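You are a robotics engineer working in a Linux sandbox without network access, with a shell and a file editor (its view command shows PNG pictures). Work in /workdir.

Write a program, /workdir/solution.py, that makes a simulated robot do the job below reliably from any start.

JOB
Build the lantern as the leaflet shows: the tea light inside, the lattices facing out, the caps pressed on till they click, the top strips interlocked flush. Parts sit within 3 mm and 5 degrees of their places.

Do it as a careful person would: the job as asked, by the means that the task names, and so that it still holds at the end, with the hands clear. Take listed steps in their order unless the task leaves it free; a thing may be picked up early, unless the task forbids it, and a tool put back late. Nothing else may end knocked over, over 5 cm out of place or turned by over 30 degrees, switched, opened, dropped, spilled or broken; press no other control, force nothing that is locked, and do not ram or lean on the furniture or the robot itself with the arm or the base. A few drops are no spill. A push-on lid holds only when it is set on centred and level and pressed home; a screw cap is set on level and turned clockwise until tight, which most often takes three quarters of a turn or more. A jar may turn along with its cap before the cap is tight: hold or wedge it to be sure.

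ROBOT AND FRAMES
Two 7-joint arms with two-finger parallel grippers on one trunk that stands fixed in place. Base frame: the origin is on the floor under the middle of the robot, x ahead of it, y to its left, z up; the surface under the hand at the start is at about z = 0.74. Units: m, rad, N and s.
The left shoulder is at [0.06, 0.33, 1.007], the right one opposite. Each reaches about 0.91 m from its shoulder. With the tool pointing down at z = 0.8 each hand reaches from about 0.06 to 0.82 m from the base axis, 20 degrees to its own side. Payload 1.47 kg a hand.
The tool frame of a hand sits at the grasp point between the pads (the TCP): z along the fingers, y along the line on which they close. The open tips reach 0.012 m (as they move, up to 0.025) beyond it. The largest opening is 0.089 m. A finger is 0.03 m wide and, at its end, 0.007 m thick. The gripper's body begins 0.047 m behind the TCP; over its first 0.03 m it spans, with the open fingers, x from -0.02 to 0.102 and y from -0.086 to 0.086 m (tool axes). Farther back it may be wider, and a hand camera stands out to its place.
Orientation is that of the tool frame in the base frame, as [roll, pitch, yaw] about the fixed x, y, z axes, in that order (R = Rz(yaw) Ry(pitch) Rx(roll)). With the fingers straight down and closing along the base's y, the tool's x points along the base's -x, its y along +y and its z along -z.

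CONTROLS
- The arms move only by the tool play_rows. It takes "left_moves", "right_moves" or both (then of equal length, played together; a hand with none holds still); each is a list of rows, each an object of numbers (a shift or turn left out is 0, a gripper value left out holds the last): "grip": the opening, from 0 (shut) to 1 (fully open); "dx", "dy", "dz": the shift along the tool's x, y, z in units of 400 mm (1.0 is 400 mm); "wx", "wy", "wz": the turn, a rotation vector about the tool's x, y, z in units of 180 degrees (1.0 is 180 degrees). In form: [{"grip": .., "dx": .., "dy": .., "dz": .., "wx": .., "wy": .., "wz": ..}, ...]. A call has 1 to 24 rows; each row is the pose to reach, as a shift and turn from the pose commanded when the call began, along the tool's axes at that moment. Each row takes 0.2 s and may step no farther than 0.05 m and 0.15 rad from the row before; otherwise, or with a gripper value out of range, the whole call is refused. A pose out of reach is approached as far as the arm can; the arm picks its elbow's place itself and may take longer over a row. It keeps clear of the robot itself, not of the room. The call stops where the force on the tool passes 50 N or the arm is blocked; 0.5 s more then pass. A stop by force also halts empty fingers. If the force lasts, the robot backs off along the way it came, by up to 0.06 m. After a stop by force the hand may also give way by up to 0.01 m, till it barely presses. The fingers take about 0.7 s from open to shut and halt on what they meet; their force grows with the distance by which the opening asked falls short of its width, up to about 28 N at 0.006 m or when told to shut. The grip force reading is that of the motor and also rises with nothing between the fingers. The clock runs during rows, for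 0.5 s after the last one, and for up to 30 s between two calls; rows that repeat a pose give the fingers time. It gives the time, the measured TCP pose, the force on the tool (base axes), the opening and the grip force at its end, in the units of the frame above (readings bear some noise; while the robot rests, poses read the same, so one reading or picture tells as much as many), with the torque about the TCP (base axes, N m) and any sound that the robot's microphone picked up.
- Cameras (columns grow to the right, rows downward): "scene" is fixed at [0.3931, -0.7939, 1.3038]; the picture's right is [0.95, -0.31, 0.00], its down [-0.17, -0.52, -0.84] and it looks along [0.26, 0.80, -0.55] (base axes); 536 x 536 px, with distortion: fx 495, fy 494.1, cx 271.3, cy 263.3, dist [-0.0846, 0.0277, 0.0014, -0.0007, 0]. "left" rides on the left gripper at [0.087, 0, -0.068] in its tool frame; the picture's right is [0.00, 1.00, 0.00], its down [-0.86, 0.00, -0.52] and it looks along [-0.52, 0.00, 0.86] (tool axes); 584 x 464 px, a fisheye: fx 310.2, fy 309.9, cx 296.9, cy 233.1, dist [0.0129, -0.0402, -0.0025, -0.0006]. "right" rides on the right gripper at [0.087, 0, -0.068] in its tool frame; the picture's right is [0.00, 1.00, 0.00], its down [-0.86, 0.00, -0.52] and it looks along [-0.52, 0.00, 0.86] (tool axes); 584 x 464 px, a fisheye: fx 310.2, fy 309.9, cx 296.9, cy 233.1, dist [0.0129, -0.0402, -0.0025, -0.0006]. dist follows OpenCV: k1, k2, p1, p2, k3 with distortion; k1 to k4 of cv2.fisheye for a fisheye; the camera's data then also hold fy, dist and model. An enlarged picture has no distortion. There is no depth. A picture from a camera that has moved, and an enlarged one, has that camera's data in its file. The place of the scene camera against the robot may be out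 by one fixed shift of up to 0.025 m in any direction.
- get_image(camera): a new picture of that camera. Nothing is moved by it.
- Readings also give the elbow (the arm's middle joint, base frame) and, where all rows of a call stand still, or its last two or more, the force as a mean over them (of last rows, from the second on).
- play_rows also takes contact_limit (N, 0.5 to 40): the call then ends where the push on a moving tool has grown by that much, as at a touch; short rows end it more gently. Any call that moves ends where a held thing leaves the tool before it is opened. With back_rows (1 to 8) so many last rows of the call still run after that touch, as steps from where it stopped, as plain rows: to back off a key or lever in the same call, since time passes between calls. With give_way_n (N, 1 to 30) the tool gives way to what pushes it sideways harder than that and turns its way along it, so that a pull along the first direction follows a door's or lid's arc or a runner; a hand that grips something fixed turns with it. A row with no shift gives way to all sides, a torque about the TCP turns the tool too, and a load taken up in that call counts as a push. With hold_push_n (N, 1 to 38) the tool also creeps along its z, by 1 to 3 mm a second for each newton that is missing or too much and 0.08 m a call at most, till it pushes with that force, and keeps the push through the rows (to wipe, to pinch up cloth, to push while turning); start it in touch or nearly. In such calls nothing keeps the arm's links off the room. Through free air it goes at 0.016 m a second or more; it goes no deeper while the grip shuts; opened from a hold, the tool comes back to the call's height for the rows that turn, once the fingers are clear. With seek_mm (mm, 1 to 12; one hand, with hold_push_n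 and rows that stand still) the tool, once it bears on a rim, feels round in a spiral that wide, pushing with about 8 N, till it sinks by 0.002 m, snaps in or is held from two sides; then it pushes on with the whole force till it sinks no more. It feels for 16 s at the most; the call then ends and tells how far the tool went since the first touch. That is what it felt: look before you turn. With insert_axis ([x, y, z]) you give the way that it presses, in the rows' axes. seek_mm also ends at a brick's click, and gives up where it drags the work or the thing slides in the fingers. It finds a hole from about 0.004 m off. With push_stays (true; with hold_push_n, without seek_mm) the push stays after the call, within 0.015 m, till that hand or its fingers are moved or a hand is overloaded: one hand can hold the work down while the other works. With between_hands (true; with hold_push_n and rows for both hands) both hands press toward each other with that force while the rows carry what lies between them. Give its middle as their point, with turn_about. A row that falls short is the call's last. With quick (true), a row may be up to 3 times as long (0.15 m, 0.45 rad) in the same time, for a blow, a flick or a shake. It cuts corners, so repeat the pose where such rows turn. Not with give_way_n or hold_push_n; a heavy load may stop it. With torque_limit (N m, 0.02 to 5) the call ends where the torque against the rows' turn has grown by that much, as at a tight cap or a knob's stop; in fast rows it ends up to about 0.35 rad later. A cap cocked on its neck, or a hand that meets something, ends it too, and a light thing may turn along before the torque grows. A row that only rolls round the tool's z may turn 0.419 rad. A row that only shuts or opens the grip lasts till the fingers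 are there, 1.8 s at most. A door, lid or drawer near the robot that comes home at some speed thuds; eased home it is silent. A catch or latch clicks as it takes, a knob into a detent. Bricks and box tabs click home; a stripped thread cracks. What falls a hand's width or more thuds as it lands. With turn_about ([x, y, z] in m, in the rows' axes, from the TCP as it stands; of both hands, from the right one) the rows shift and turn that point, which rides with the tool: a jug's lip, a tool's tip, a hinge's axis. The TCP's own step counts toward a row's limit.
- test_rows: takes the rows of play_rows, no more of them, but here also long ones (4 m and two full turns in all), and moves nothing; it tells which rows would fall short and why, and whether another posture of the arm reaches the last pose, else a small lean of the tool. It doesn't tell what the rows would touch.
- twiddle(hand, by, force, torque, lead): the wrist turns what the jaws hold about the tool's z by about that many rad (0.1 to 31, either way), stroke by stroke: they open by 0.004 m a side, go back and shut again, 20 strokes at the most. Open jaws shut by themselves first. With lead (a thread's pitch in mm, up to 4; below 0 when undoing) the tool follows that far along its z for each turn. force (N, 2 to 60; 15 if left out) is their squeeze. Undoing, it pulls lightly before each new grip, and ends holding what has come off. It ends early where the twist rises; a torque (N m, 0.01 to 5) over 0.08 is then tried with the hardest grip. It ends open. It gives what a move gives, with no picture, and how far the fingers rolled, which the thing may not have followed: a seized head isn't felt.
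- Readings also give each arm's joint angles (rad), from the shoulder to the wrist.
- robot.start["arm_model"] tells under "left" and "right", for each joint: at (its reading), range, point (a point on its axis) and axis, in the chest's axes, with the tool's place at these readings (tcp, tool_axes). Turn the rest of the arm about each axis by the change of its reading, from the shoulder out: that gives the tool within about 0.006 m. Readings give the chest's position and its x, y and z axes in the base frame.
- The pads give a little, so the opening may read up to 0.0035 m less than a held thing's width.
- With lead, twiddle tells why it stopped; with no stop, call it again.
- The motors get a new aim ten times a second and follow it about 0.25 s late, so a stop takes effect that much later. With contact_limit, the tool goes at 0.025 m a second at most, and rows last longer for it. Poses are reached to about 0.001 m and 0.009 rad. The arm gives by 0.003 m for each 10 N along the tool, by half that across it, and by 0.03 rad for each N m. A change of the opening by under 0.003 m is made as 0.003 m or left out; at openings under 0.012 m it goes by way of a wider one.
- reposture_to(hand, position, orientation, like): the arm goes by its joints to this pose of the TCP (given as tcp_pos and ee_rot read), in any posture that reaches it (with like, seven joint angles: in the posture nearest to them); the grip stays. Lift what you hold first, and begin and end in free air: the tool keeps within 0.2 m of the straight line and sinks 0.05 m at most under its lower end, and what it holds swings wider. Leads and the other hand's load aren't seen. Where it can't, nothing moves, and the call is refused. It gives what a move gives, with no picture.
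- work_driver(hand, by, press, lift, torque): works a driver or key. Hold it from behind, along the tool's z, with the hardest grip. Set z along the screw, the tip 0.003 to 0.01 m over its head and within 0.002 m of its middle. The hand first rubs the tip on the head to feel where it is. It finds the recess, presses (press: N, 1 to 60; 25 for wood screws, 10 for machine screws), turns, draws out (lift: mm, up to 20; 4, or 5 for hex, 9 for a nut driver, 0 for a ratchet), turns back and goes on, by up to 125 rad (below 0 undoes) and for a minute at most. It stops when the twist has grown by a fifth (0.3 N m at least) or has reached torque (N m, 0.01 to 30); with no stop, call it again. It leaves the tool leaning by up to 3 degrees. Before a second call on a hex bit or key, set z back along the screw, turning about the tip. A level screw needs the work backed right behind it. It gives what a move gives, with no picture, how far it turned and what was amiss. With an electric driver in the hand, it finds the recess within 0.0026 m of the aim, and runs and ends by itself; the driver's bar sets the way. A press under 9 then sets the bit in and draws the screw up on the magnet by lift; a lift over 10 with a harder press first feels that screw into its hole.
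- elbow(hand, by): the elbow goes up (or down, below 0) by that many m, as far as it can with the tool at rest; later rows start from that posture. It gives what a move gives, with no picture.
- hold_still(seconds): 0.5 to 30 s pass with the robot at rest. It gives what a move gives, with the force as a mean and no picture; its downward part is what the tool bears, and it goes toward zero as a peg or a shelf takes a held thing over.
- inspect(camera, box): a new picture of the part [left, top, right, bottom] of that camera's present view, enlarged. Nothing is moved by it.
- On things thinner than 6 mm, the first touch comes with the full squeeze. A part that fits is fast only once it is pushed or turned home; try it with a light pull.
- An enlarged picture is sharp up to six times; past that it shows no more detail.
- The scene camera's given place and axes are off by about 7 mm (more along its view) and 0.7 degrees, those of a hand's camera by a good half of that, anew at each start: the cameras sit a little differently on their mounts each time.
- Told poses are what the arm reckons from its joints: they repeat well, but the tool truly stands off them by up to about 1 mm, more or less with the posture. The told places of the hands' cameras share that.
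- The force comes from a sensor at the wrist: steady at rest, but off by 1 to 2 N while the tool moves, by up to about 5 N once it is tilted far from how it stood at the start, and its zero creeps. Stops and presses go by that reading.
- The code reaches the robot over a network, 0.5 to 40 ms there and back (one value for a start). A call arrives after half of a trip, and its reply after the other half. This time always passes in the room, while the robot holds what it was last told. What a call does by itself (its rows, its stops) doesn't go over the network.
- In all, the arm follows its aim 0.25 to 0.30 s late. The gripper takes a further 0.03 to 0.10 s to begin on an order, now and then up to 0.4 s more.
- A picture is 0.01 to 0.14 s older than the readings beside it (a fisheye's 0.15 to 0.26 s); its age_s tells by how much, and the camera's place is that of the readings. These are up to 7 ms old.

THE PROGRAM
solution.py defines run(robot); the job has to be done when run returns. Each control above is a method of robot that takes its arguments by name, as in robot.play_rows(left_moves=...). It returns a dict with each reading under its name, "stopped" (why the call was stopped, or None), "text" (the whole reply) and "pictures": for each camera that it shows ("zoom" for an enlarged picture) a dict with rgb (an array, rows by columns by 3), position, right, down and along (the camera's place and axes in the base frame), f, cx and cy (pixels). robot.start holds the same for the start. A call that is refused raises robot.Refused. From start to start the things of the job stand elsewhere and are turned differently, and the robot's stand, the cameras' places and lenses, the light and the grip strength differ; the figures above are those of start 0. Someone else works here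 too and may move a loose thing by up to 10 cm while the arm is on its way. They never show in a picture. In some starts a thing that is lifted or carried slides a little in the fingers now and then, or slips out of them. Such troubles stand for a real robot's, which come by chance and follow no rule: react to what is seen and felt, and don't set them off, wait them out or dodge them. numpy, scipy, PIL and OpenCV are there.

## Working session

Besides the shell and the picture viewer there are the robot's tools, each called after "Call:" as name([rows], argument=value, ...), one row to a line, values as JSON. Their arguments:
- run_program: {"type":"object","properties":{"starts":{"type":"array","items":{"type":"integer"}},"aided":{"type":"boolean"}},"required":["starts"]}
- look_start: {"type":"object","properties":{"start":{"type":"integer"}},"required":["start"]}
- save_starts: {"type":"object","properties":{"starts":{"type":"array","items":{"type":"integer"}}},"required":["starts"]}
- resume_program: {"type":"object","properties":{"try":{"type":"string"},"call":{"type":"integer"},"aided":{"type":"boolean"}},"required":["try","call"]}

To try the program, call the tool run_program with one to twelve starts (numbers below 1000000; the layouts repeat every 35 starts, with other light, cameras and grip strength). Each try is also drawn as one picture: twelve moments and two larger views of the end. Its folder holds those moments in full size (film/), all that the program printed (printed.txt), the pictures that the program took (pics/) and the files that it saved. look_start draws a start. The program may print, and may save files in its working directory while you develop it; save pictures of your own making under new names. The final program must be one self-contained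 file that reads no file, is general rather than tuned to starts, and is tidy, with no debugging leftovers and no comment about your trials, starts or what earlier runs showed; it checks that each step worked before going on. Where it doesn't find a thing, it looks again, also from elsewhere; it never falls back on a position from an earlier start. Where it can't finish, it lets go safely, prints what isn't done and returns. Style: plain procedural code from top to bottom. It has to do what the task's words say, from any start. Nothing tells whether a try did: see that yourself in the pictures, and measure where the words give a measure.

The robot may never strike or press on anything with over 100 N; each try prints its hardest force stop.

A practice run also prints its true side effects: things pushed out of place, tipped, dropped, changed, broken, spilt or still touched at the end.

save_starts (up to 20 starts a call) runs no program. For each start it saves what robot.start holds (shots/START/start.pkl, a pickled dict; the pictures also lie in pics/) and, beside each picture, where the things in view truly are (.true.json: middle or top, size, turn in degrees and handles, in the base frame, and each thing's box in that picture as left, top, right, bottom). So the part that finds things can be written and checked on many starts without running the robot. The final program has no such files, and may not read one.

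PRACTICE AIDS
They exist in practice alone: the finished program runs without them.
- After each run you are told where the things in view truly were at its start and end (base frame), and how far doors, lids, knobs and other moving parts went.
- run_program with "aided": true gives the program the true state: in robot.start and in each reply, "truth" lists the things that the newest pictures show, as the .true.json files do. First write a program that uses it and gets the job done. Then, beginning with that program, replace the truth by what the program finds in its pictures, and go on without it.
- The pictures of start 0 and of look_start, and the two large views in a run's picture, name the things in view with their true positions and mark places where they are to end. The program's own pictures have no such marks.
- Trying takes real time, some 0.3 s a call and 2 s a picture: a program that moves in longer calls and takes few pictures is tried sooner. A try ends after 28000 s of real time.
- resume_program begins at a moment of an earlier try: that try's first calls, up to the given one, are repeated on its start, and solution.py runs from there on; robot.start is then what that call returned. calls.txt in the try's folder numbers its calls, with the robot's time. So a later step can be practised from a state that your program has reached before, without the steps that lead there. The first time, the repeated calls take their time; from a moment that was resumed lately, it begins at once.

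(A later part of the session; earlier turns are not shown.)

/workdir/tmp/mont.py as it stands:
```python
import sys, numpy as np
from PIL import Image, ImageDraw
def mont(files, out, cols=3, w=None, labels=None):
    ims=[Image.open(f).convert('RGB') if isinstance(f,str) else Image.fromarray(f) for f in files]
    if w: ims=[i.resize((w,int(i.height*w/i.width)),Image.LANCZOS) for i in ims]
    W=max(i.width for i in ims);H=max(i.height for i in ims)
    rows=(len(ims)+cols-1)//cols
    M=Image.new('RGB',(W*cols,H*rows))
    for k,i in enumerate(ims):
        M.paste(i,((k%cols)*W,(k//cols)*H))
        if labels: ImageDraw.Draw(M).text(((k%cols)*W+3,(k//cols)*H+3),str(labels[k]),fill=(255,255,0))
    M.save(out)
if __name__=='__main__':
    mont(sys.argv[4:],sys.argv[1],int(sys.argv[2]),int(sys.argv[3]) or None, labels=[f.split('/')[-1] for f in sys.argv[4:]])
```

Call:
run_program(starts=[210,212,213,218,221,225,231,234,236,238,241,242])

```text
start 210: the program ran to its end; ended at 718 s after 406 calls; force stops 0; side effects: none; picture: runs/035_start210/film.png
truly, at the start (base frame, m): lantern base middle [0.615, 0.077, 0.751], turned -153.0 degrees; battery tea light middle [0.455, 0.028, 0.76], turned -34.0 degrees; grooved post middle [0.47, -0.07, 0.826], turned -180.0 degrees; lattice panel middle [0.48, 0.28, 0.806], turned -90.0 degrees; notched strip middle [0.853, -0.219, 0.748], turned 20.0 degrees; grooved post middle [0.535, -0.07, 0.826], turned 90.0 degrees; lattice panel middle [0.54, 0.28, 0.806], turned -90.0 degrees; notched strip middle [0.398, -0.373, 0.748], turned 131.0 degrees; grooved post middle [0.6, -0.07, 0.826], turned 90.0 degrees; lattice panel middle [0.6, 0.28, 0.806], turned -90.0 degrees; notched strip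 middle [0.59, -0.237, 0.748], turned -105.0 degrees; grooved post middle [0.665, -0.07, 0.826], turned -180.0 degrees; lattice panel middle [0.66, 0.28, 0.806], turned -90.0 degrees; notched strip middle [0.513, -0.232, 0.748], turned -97.0 degrees; lantern top frame middle [0.616, 0.46, 0.747], turned 167.0 degrees; cherry cap middle [0.478, -0.121, 0.749], turned -89.0 degrees
truly, at the end (base frame, m): lantern base middle [0.546, 0.086, 0.751], turned -152.0 degrees; battery tea light middle [0.546, 0.086, 0.776], turned -36.0 degrees; grooved post middle [0.568, 0.161, 0.83], turned -151.0 degrees; lattice panel middle [0.573, 0.038, 0.824], turned 28.0 degrees; notched strip middle [0.528, 0.077, 0.901], turned 118.0 degrees; grooved post middle [0.621, 0.064, 0.83], turned 118.0 degrees; lattice panel middle [0.595, 0.112, 0.824], turned 118.0 degrees; notched strip middle [0.565, 0.096, 0.901], turned 118.0 degrees; grooved post middle [0.524, 0.012, 0.83], turned 28.0 degrees; lattice panel middle [0.52, 0.135, 0.824], turned -152.0 degrees; notched strip middle [0.557, 0.068, 0.901], turned -152.0 degrees; grooved post middle [0.472, 0.109, 0.83], turned -62.0 degrees; lattice panel middle [0.498, 0.06, 0.824], turned -62.0 degrees; notched strip middle [0.537, 0.105, 0.901], turned -152.0 degrees; lantern top frame middle [0.546, 0.087, 0.894], turned 118.0 degrees; cherry cap middle [0.568, 0.161, 0.911], turned 60.0 degrees
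405 The lantern is built.

start 212: the program ran to its end; ended at 737 s after 440 calls; force stops 0; side effects: none; picture: runs/035_start212/film.png
truly, at the start (base frame, m): 
truly, at the end (base frame, m): lantern base middle [0.459, 0.177, 0.751], turned -89.0 degrees; battery tea light middle [0.46, 0.177, 0.776], turned -79.0 degrees; grooved post middle [0.403, 0.231, 0.83], turned -89.0 degrees; lattice panel middle [0.515, 0.178, 0.824], turned 91.0 degrees; notched strip middle [0.46, 0.156, 0.901], turned -179.0 degrees; grooved post middle [0.514, 0.233, 0.83], turned -179.0 degrees; lattice panel middle [0.459, 0.232, 0.824], turned -179.0 degrees; notched strip middle [0.46, 0.198, 0.901], turned -179.0 degrees; grooved post middle [0.405, 0.121, 0.83], turned 1.0 degrees; lattice panel middle [0.46, 0.122, 0.824], turned 1.0 degrees; notched strip middle [0.439, 0.177, 0.901], turned -89.0 degrees; grooved post middle [0.515, 0.123, 0.83], turned 90.0 degrees; lattice panel middle [0.404, 0.176, 0.824], turned -89.0 degrees; notched strip middle [0.481, 0.177, 0.901], turned 91.0 degrees; lantern top frame middle [0.459, 0.177, 0.894], turned -89.0 degrees; cherry cap middle [0.405, 0.121, 0.911], turned 121.0 degrees
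434 The lantern is built.

start 213: the program ran to its end; ended at 749 s after 421 calls; force stops 0; side effects: none; picture: runs/035_start213/film.png
truly, at the start (base frame, m): 
truly, at the end (base frame, m): lantern base middle [0.549, 0.04, 0.751], turned 94.0 degrees; battery tea light middle [0.549, 0.039, 0.776], turned -134.0 degrees; grooved post middle [0.6, 0.098, 0.83], turned -177.0 degrees; lattice panel middle [0.604, 0.043, 0.824], turned 93.0 degrees; notched strip middle [0.57, 0.041, 0.901], turned 93.0 degrees; grooved post middle [0.497, -0.019, 0.83], turned 4.0 degrees; lattice panel middle [0.552, -0.015, 0.824], turned 4.0 degrees; notched strip middle [0.528, 0.038, 0.901], turned -87.0 degrees; grooved post middle [0.607, -0.012, 0.83], turned 93.0 degrees; lattice panel middle [0.546, 0.095, 0.824], turned -177.0 degrees; notched strip middle [0.548, 0.061, 0.901], turned 3.0 degrees; grooved post middle [0.491, 0.091, 0.83], turned -86.0 degrees; lattice panel middle [0.494, 0.036, 0.824], turned -87.0 degrees; notched strip middle [0.55, 0.018, 0.901], turned -176.0 degrees; lantern top frame middle [0.549, 0.039, 0.894], turned 93.0 degrees; cherry cap middle [0.607, -0.012, 0.911], turned -77.0 degrees
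420 The lantern is built.

start 218: the program ran to its end; ended at 894 s after 488 calls; force stops 0; side effects: none; picture: runs/035_start218/film.png
truly, at the start (base frame, m): lantern base middle [0.598, 0.05, 0.751], turned 14.0 degrees; battery tea light middle [0.355, 0.248, 0.76], turned 169.0 degrees; grooved post middle [0.42, -0.12, 0.826], turned -180.0 degrees; lattice panel middle [0.43, 0.23, 0.806], turned -90.0 degrees; notched strip middle [0.451, 0.095, 0.748], turned 120.0 degrees; grooved post middle [0.485, -0.12, 0.826], turned 90.0 degrees; lattice panel middle [0.49, 0.23, 0.806], turned -90.0 degrees; notched strip middle [0.428, -0.263, 0.748], turned 81.0 degrees; grooved post middle [0.55, -0.12, 0.826], turned 90.0 degrees; lattice panel middle [0.55, 0.23, 0.806], turned -90.0 degrees; notched strip middle [0.524, -0.239, 0.748], turned -62.0 degrees; grooved post middle [0.615, -0.12, 0.826], turned -180.0 degrees; lattice panel middle [0.61, 0.23, 0.806], turned -90.0 degrees; notched strip middle [0.582, -0.245, 0.748], turned -87.0 degrees; lantern top frame middle [0.596, 0.432, 0.747], turned -99.0 degrees; cherry cap middle [0.398, -0.354, 0.749], turned -96.0 degrees
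truly, at the end (base frame, m): lantern base middle [0.551, 0.051, 0.751], turned 19.0 degrees; battery tea light middle [0.551, 0.051, 0.776], turned 149.0 degrees; grooved post middle [0.586, 0.121, 0.83], turned -161.0 degrees; lattice panel middle [0.604, 0.068, 0.824], turned 108.0 degrees; notched strip middle [0.572, 0.058, 0.901], turned 109.0 degrees; grooved post middle [0.621, 0.016, 0.83], turned 107.0 degrees; lattice panel middle [0.569, -0.001, 0.824], turned 18.0 degrees; notched strip middle [0.532, 0.045, 0.901], turned 109.0 degrees; grooved post middle [0.517, -0.019, 0.83], turned 19.0 degrees; lattice panel middle [0.534, 0.104, 0.824], turned -161.0 degrees; notched strip middle [0.545, 0.071, 0.901], turned 18.0 degrees; grooved post middle [0.482, 0.086, 0.83], turned -71.0 degrees; lattice panel middle [0.499, 0.034, 0.824], turned -72.0 degrees; notched strip middle [0.559, 0.031, 0.901], turned 18.0 degrees; lantern top frame middle [0.552, 0.051, 0.894], turned -162.0 degrees; cherry cap middle [0.586, 0.121, 0.911], turned 43.0 degrees
68 Trouble: the light is not where it was
487 The lantern is built.

start 221: the program ran to its end; ended at 666 s after 394 calls; force stops 0; side effects: none; picture: runs/035_start221/film.png
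truly, at the start (base frame, m): 
truly, at the end (base frame, m): lantern base middle [0.468, 0.158, 0.751], turned 98.0 degrees; battery tea light middle [0.468, 0.158, 0.776], turned 19.0 degrees; grooved post middle [0.514, 0.221, 0.83], turned -172.0 degrees; lattice panel middle [0.523, 0.166, 0.824], turned 98.0 degrees; notched strip middle [0.489, 0.161, 0.901], turned -81.0 degrees; grooved post middle [0.422, 0.095, 0.83], turned 9.0 degrees; lattice panel middle [0.46, 0.213, 0.824], turned -171.0 degrees; notched strip middle [0.448, 0.155, 0.901], turned 99.0 degrees; grooved post middle [0.53, 0.112, 0.83], turned 98.0 degrees; lattice panel middle [0.476, 0.104, 0.824], turned 8.0 degrees; notched strip middle [0.465, 0.179, 0.901], turned -171.0 degrees; grooved post middle [0.405, 0.204, 0.83], turned -82.0 degrees; lattice panel middle [0.414, 0.149, 0.824], turned -82.0 degrees; notched strip middle [0.471, 0.137, 0.901], turned 9.0 degrees; lantern top frame middle [0.468, 0.158, 0.894], turned 99.0 degrees; cherry cap middle [0.422, 0.095, 0.911], turned 125.0 degrees
393 The lantern is built.

start 225: the program ran to its end; ended at 678 s after 396 calls; force stops 0; side effects: none; picture: runs/035_start225/film.png
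truly, at the start (base frame, m): 
truly, at the end (base frame, m): lantern base middle [0.529, 0.081, 0.751], turned 114.0 degrees; battery tea light middle [0.53, 0.082, 0.776], turned -66.0 degrees; grooved post middle [0.558, 0.154, 0.83], turned -156.0 degrees; lattice panel middle [0.552, 0.031, 0.824], turned 24.0 degrees; notched strip middle [0.549, 0.09, 0.901], turned 113.0 degrees; grooved post middle [0.501, 0.009, 0.83], turned 24.0 degrees; lattice panel middle [0.58, 0.103, 0.824], turned 113.0 degrees; notched strip middle [0.511, 0.073, 0.901], turned 113.0 degrees; grooved post middle [0.602, 0.053, 0.83], turned 114.0 degrees; lattice panel middle [0.508, 0.132, 0.824], turned -156.0 degrees; notched strip middle [0.538, 0.062, 0.901], turned -157.0 degrees; grooved post middle [0.457, 0.11, 0.83], turned -66.0 degrees; lattice panel middle [0.479, 0.059, 0.824], turned -67.0 degrees; notched strip middle [0.521, 0.101, 0.901], turned -157.0 degrees; lantern top frame middle [0.53, 0.081, 0.894], turned 114.0 degrees; cherry cap middle [0.457, 0.11, 0.911], turned -131.0 degrees
395 The lantern is built.

start 231: the program ran to its end; ended at 848 s after 459 calls; force stops 0; side effects: none; picture: runs/035_start231/film.png
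truly, at the start (base frame, m): 
truly, at the end (base frame, m): lantern base middle [0.544, 0.033, 0.751], turned 116.0 degrees; battery tea light middle [0.544, 0.034, 0.776], turned 179.0 degrees; grooved post middle [0.569, 0.107, 0.83], turned -154.0 degrees; lattice panel middle [0.593, 0.057, 0.824], turned 116.0 degrees; notched strip middle [0.562, 0.043, 0.901], turned -63.0 degrees; grooved post middle [0.618, 0.008, 0.83], turned 117.0 degrees; lattice panel middle [0.568, -0.016, 0.824], turned 26.0 degrees; notched strip middle [0.525, 0.024, 0.901], turned -63.0 degrees; grooved post middle [0.519, -0.041, 0.83], turned 27.0 degrees; lattice panel middle [0.494, 0.009, 0.824], turned -64.0 degrees; notched strip middle [0.534, 0.052, 0.901], turned -154.0 degrees; grooved post middle [0.47, 0.058, 0.83], turned -64.0 degrees; lattice panel middle [0.52, 0.083, 0.824], turned -154.0 degrees; notched strip middle [0.553, 0.014, 0.901], turned 26.0 degrees; lantern top frame middle [0.544, 0.033, 0.894], turned 116.0 degrees; cherry cap middle [0.618, 0.008, 0.911], turned 19.0 degrees
251 Trouble: the cap is not where it was
458 The lantern is built.

start 234: the program ran to its end; ended at 1005 s after 528 calls; force stops 0; side effects: none; picture: runs/035_start234/film.png
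truly, at the start (base frame, m): 
truly, at the end (base frame, m): lantern base middle [0.462, 0.206, 0.751], turned 92.0 degrees; battery tea light middle [0.463, 0.206, 0.776], turned -74.0 degrees; grooved post middle [0.405, 0.259, 0.83], turned -88.0 degrees; lattice panel middle [0.407, 0.204, 0.824], turned 92.0 degrees; notched strip middle [0.484, 0.206, 0.901], turned -88.0 degrees; grooved post middle [0.409, 0.149, 0.83], turned 2.0 degrees; lattice panel middle [0.465, 0.151, 0.824], turned 2.0 degrees; notched strip middle [0.441, 0.204, 0.901], turned -88.0 degrees; grooved post middle [0.515, 0.263, 0.83], turned -177.0 degrees; lattice panel middle [0.518, 0.207, 0.824], turned 92.0 degrees; notched strip middle [0.461, 0.226, 0.901], turned 2.0 degrees; grooved post middle [0.52, 0.153, 0.83], turned 92.0 degrees; lattice panel middle [0.461, 0.26, 0.824], turned -178.0 degrees; notched strip middle [0.463, 0.184, 0.901], turned 2.0 degrees; lantern top frame middle [0.463, 0.205, 0.894], turned -88.0 degrees; cherry cap middle [0.409, 0.149, 0.911], turned 137.0 degrees
195 Trouble: the panel is not in the fingers
313 Trouble: the cap is not in the fingers
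527 The lantern is built.

start 236: the program ran to its end; ended at 721 s after 434 calls; force stops 0; side effects: none; picture: runs/035_start236/film.png
truly, at the start (base frame, m): 
truly, at the end (base frame, m): lantern base middle [0.624, 0.25, 0.751], turned -81.0 degrees; battery tea light middle [0.624, 0.25, 0.776], turned 162.0 degrees; grooved post middle [0.562, 0.296, 0.83], turned -81.0 degrees; lattice panel middle [0.679, 0.258, 0.824], turned 98.0 degrees; notched strip middle [0.645, 0.253, 0.901], turned 99.0 degrees; grooved post middle [0.687, 0.204, 0.83], turned 98.0 degrees; lattice panel middle [0.632, 0.195, 0.824], turned 9.0 degrees; notched strip middle [0.603, 0.246, 0.901], turned -81.0 degrees; grooved post middle [0.578, 0.187, 0.83], turned 9.0 degrees; lattice panel middle [0.616, 0.305, 0.824], turned -171.0 degrees; notched strip middle [0.627, 0.229, 0.901], turned 9.0 degrees; grooved post middle [0.67, 0.312, 0.83], turned -171.0 degrees; lattice panel middle [0.57, 0.241, 0.824], turned -82.0 degrees; notched strip middle [0.621, 0.271, 0.901], turned 9.0 degrees; lantern top frame middle [0.624, 0.25, 0.894], turned -171.0 degrees; cherry cap middle [0.67, 0.312, 0.911], turned 47.0 degrees
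428 The lantern is built.

start 238: the program ran to its end; ended at 906 s after 488 calls; force stops 0; side effects: none; picture: runs/035_start238/film.png
truly, at the start (base frame, m): 
truly, at the end (base frame, m): lantern base middle [0.529, 0.078, 0.751], turned -115.0 degrees; battery tea light middle [0.529, 0.078, 0.776], turned 132.0 degrees; grooved post middle [0.502, 0.151, 0.83], turned -115.0 degrees; lattice panel middle [0.579, 0.055, 0.824], turned 65.0 degrees; notched strip middle [0.511, 0.087, 0.901], turned -115.0 degrees; grooved post middle [0.603, 0.105, 0.83], turned 155.0 degrees; lattice panel middle [0.553, 0.128, 0.824], turned 155.0 degrees; notched strip middle [0.549, 0.069, 0.901], turned -115.0 degrees; grooved post middle [0.557, 0.004, 0.83], turned 65.0 degrees; lattice panel middle [0.507, 0.027, 0.824], turned -25.0 degrees; notched strip middle [0.538, 0.097, 0.901], turned -25.0 degrees; grooved post middle [0.457, 0.051, 0.83], turned -25.0 degrees; lattice panel middle [0.479, 0.101, 0.824], turned -115.0 degrees; notched strip middle [0.521, 0.059, 0.901], turned 155.0 degrees; lantern top frame middle [0.53, 0.078, 0.894], turned 65.0 degrees; cherry cap middle [0.557, 0.004, 0.911], turned -117.0 degrees
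258 Trouble: the cap is not in the fingers
487 The lantern is built.

start 241: the program ran to its end; ended at 758 s after 424 calls; force stops 0; side effects: none; picture: runs/035_start241/film.png
truly, at the start (base frame, m): 
truly, at the end (base frame, m): lantern base middle [0.55, 0.068, 0.751], turned 99.0 degrees; battery tea light middle [0.55, 0.067, 0.776], turned 142.0 degrees; grooved post middle [0.596, 0.131, 0.83], turned -171.0 degrees; lattice panel middle [0.605, 0.076, 0.824], turned 99.0 degrees; notched strip middle [0.53, 0.065, 0.901], turned -81.0 degrees; grooved post middle [0.613, 0.022, 0.83], turned 99.0 degrees; lattice panel middle [0.559, 0.013, 0.824], turned 9.0 degrees; notched strip middle [0.571, 0.071, 0.901], turned -82.0 degrees; grooved post middle [0.504, 0.005, 0.83], turned 8.0 degrees; lattice panel middle [0.542, 0.122, 0.824], turned -171.0 degrees; notched strip middle [0.547, 0.089, 0.901], turned 9.0 degrees; grooved post middle [0.488, 0.114, 0.83], turned -82.0 degrees; lattice panel middle [0.496, 0.059, 0.824], turned -81.0 degrees; notched strip middle [0.553, 0.047, 0.901], turned -171.0 degrees; lantern top frame middle [0.55, 0.068, 0.894], turned 9.0 degrees; cherry cap middle [0.596, 0.131, 0.911], turned -104.0 degrees
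423 The lantern is built.

start 242: the program ran to its end; ended at 703 s after 403 calls; force stops 0; side effects: none; picture: runs/035_start242/film.png
truly, at the start (base frame, m): 
truly, at the end (base frame, m): lantern base middle [0.554, 0.067, 0.751], turned -180.0 degrees; battery tea light middle [0.554, 0.066, 0.776], turned 84.0 degrees; grooved post middle [0.609, 0.122, 0.83], turned 179.0 degrees; lattice panel middle [0.609, 0.066, 0.824], turned 90.0 degrees; notched strip middle [0.534, 0.066, 0.901], turned -90.0 degrees; grooved post middle [0.609, 0.012, 0.83], turned 90.0 degrees; lattice panel middle [0.555, 0.012, 0.824], turned 0.0 degrees; notched strip middle [0.575, 0.067, 0.901], turned -90.0 degrees; grooved post middle [0.499, 0.012, 0.83], turned 0.0 degrees; lattice panel middle [0.554, 0.122, 0.824], turned -180.0 degrees; notched strip middle [0.555, 0.046, 0.901], turned -180.0 degrees; grooved post middle [0.499, 0.122, 0.83], turned -90.0 degrees; lattice panel middle [0.499, 0.066, 0.824], turned -90.0 degrees; notched strip middle [0.555, 0.087, 0.901], turned -180.0 degrees; lantern top frame middle [0.555, 0.067, 0.894], turned 0.0 degrees; cherry cap middle [0.609, 0.122, 0.911], turned 166.0 degrees
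402 The lantern is built.
```

```bash
cd /workdir && ls runs/035_start234 | grep -v "^ov_\|^snap"; grep -h RSS runs/035*/trace.txt | tr '\n' ' '; grep -n "lattice" runs/035_start234/trace.txt; sed -n '/Trouble: the panel is not in/,/^frame/p' runs/035_start234/trace.txt | cut -c1-150 | head -50
```

```text
calls.txt
film
film.png
fits.pkl
log.pkl
pics
printed.txt
solution.py
trace.txt
RSS 237 RSS 237 RSS 237 RSS 264 RSS 243 RSS 237 RSS 265 RSS 287 RSS 251 RSS 285 RSS 243 RSS 237 14:  lattice 0 0 -121 425 0.62710494
15:  lattice 6 34 -93 220 0.62710494
16:  lattice 131 396 -17 33 0.62710494
17:  lattice 199 558 0 0 0.62710494
174:  lattice 0 0 -131 287 0.62710494
Trouble: the panel is not in the fingers
== call 195 step t=354 wall=456
  unwind right [-2.39  0.83  2.22  1.87 -0.65  1.8   0.55] 1.0
  spots [[0.49, 0.332, 0.803], [0.434, -0.682, 0.907], [0.898, 0.193, 0.936]] [35.58  6.94  5.91]
  filling 0.21 7
  filling 0.18 10
  filling -0.22 43
  filling -0.24 43
  filling 0.33 5
  fits [0.97 0.96 0.96 0.96 0.96 0.96 0.96 0.93] 0.97
    #38 panel m=0.97 [ 0.  0.  0. -0. -0. -0.]
    #39 panel m=0.97 [ 0.  0.  0. -0. -0. -0.]
    #40 panel m=0.97 [ 0.  0.  0. -0. -0. -0.]
    #41 panel m=0.97 [ 0.  0.  0. -0. -0. -0.]
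  lattice 0 0 -131 287 0.62710494
found panel 0.97 [0.4894, 0.3292, 0.8101] [-1.    0.    0.03] True
regrip left 0.15 [0.49 0.39] [ 0.48 -0.01] [-0.  0. -1.]
    #42 panel m=0.91 [ 1.02  1.5  -0.33  0.14  0.19 -0.23]
  width 0.0059 [-0.1, 0.1, 0.3] 26.7
    #43 panel m=0.86 [ 0.66  0.54  2.91 -0.03 -0.02  0.17]
    #43 panel m=0.95 [ 2.6   0.49  3.61  0.05 -2.06  0.2 ]
  width 0.0059 [0.2, -0.2, 1.6] 26.9
panel left 3
    #44 lantern m=0.88 [ 0.8  -0.26 -0.55 -0.05 -0.05 -0.03]
    #44 lantern m=0.86 [-0.18 -0.07 -0.06  0.07  0.    0.23]
    #44 panel m=0.84 [-2.89  0.95 15.49  0.42  0.65 -0.31]
    #44 panel m=0.84 [-2.89  0.95 15.49  0.42  0.65 -0.31]
  align [-1.59 -0.49 14.56 10.84 -8.17  0.19]
    #45 lantern m=0.86 [-0.37  0.28 -0.79 -0.11  0.04 -0.03]
    #45 lantern m=0.87 [-0.22 -0.6   0.02  0.    0.01  0.3 ]
    #45 panel m=0.80 [ 0.16 -0.    3.22 -0.31  0.15  0.03]
    #45 panel m=0.91 [-1.73 -0.05  4.02 -0.29  1.28  0.11]
  align [  1.24  -0.79   3.81  -7.16 -25.43   2.67]
    #46 lantern m=0.85 [ 0.33 -0.02 -0.57 -0.06  0.02  0.01]
    #46 lantern m=0.85 [-0.13 -0.48 -0.05 -0.01  0.01  0.19]
    #46 panel m=0.90 [-0.5  -0.16  1.42  0.02  0.17  0.02]
  align [ 0.22 -0.45  2.04  0.58 -4.52  2.23]
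    #47 lantern m=0.88 [-0.07  0.13 -0.76  0.   -0.07  0.03]
    #47 lantern m=0.88 [-0.13 -0.34 -0.17  0.01  0.02 -0.03]
    #47 panel m=0.94 [-0.61 -0.08  0.18  0.1  -0.46 -0.03]
  align [-1.93  0.15 -1.64  3.74  7.7  -1.87]
    #48 lantern m=0.89 [ 0.35 -0.2  -0.09 -0.09 -0.09  0.02]
    #48 lantern m=0.89 [-0.17 -0.25 -0.08 -0.   -0.01  0.03]
    #48 panel m=0.88 [-1.05 -0.1   1.44  0.06 -0.23  0.02]
  align [0.51 0.8  1.66 3.13 1.53 0.36]
  down 3 4.0 [0.1, -0.3, 0.4]
    #49 lantern m=0.87 [-0.29  0.03 -0.71 -0.07 -0.17 -0.13]
    #49 lantern m=0.93 [-0.05 -0.03 -0.12 -0.08 -0.08 -0.  ]
    #49 panel m=1.00 [-0.08 -0.1  -0.3   0.12 -0.04 -0.18]
  seat 1.0 [-0.08 -0.1  -0.3   0.12 -0.04 -0.18]
```

```bash
cd /workdir && python3 tmp/mont.py tmp/m.png 4 440 runs/035_start234/ov_03[7-9].jpg runs/035_start234/ov_04[0-4].jpg runs/035_start234/ov_04[6-9].jpg; grep -n -A3 "^panel" runs/035_start234/trace.txt | grep "panel [lr]"
```

```text
96:panel left 2
113:panel left 1
138:panel left 0
159:panel left 3
182:panel left 3
```

View /workdir/tmp/m.png

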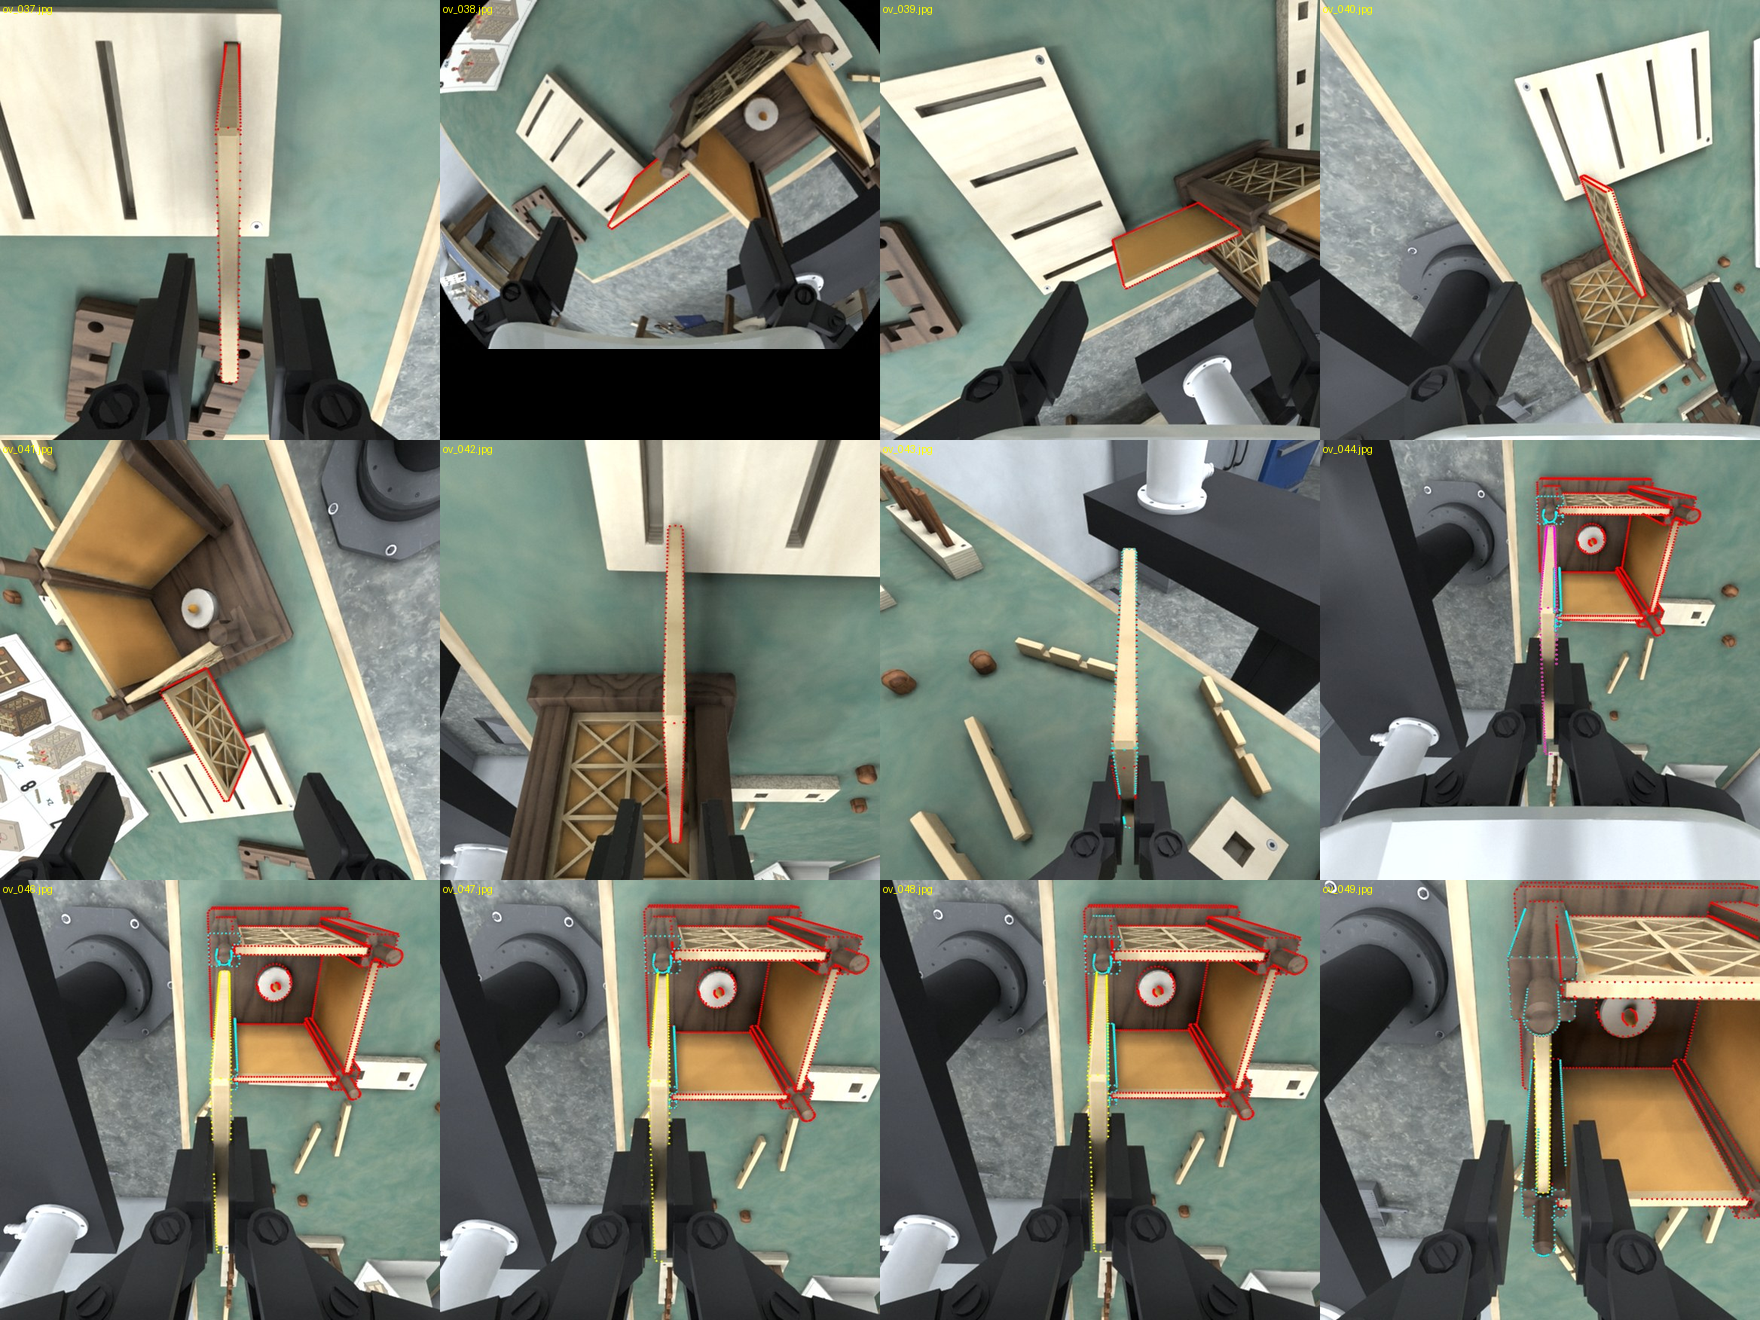

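```bash
cd /workdir; ls runs/035_start234 | head -30; ls runs/035_start234/film; grep -n "lattice\|found\|regrip\|lost\|slip" runs/035_start234/trace.txt | head -40
```

```text
calls.txt
film
film.png
fits.pkl
log.pkl
ov_001.jpg
ov_002.jpg
ov_003.jpg
ov_004.jpg
ov_005.jpg
ov_006.jpg
ov_007.jpg
ov_008.jpg
ov_009.jpg
ov_010.jpg
ov_011.jpg
ov_012.jpg
ov_013.jpg
ov_014.jpg
ov_015.jpg
ov_016.jpg
ov_017.jpg
ov_018.jpg
ov_019.jpg
ov_020.jpg
ov_021.jpg
ov_022.jpg
ov_023.jpg
ov_024.jpg
ov_025.jpg
00_0s.png
01_33s.png
02_80s.png
03_128s.png
04_179s.png
05_227s.png
06_322s.png
07_399s.png
08_567s.png
09_701s.png
10_928s.png
11_1005s.png
14:  lattice 0 0 -121 425 0.62710494
15:  lattice 6 34 -93 220 0.62710494
16:  lattice 131 396 -17 33 0.62710494
17:  lattice 199 558 0 0 0.62710494
174:  lattice 0 0 -131 287 0.62710494
175:found panel 0.97 [0.4894, 0.3292, 0.8101] [-1.    0.    0.03] True
176:regrip left 0.15 [0.49 0.39] [ 0.48 -0.01] [-0.  0. -1.]
257:found cap 1.04 [0.6278, 0.1761, 0.7501] [-0. -0.  1.] False
```

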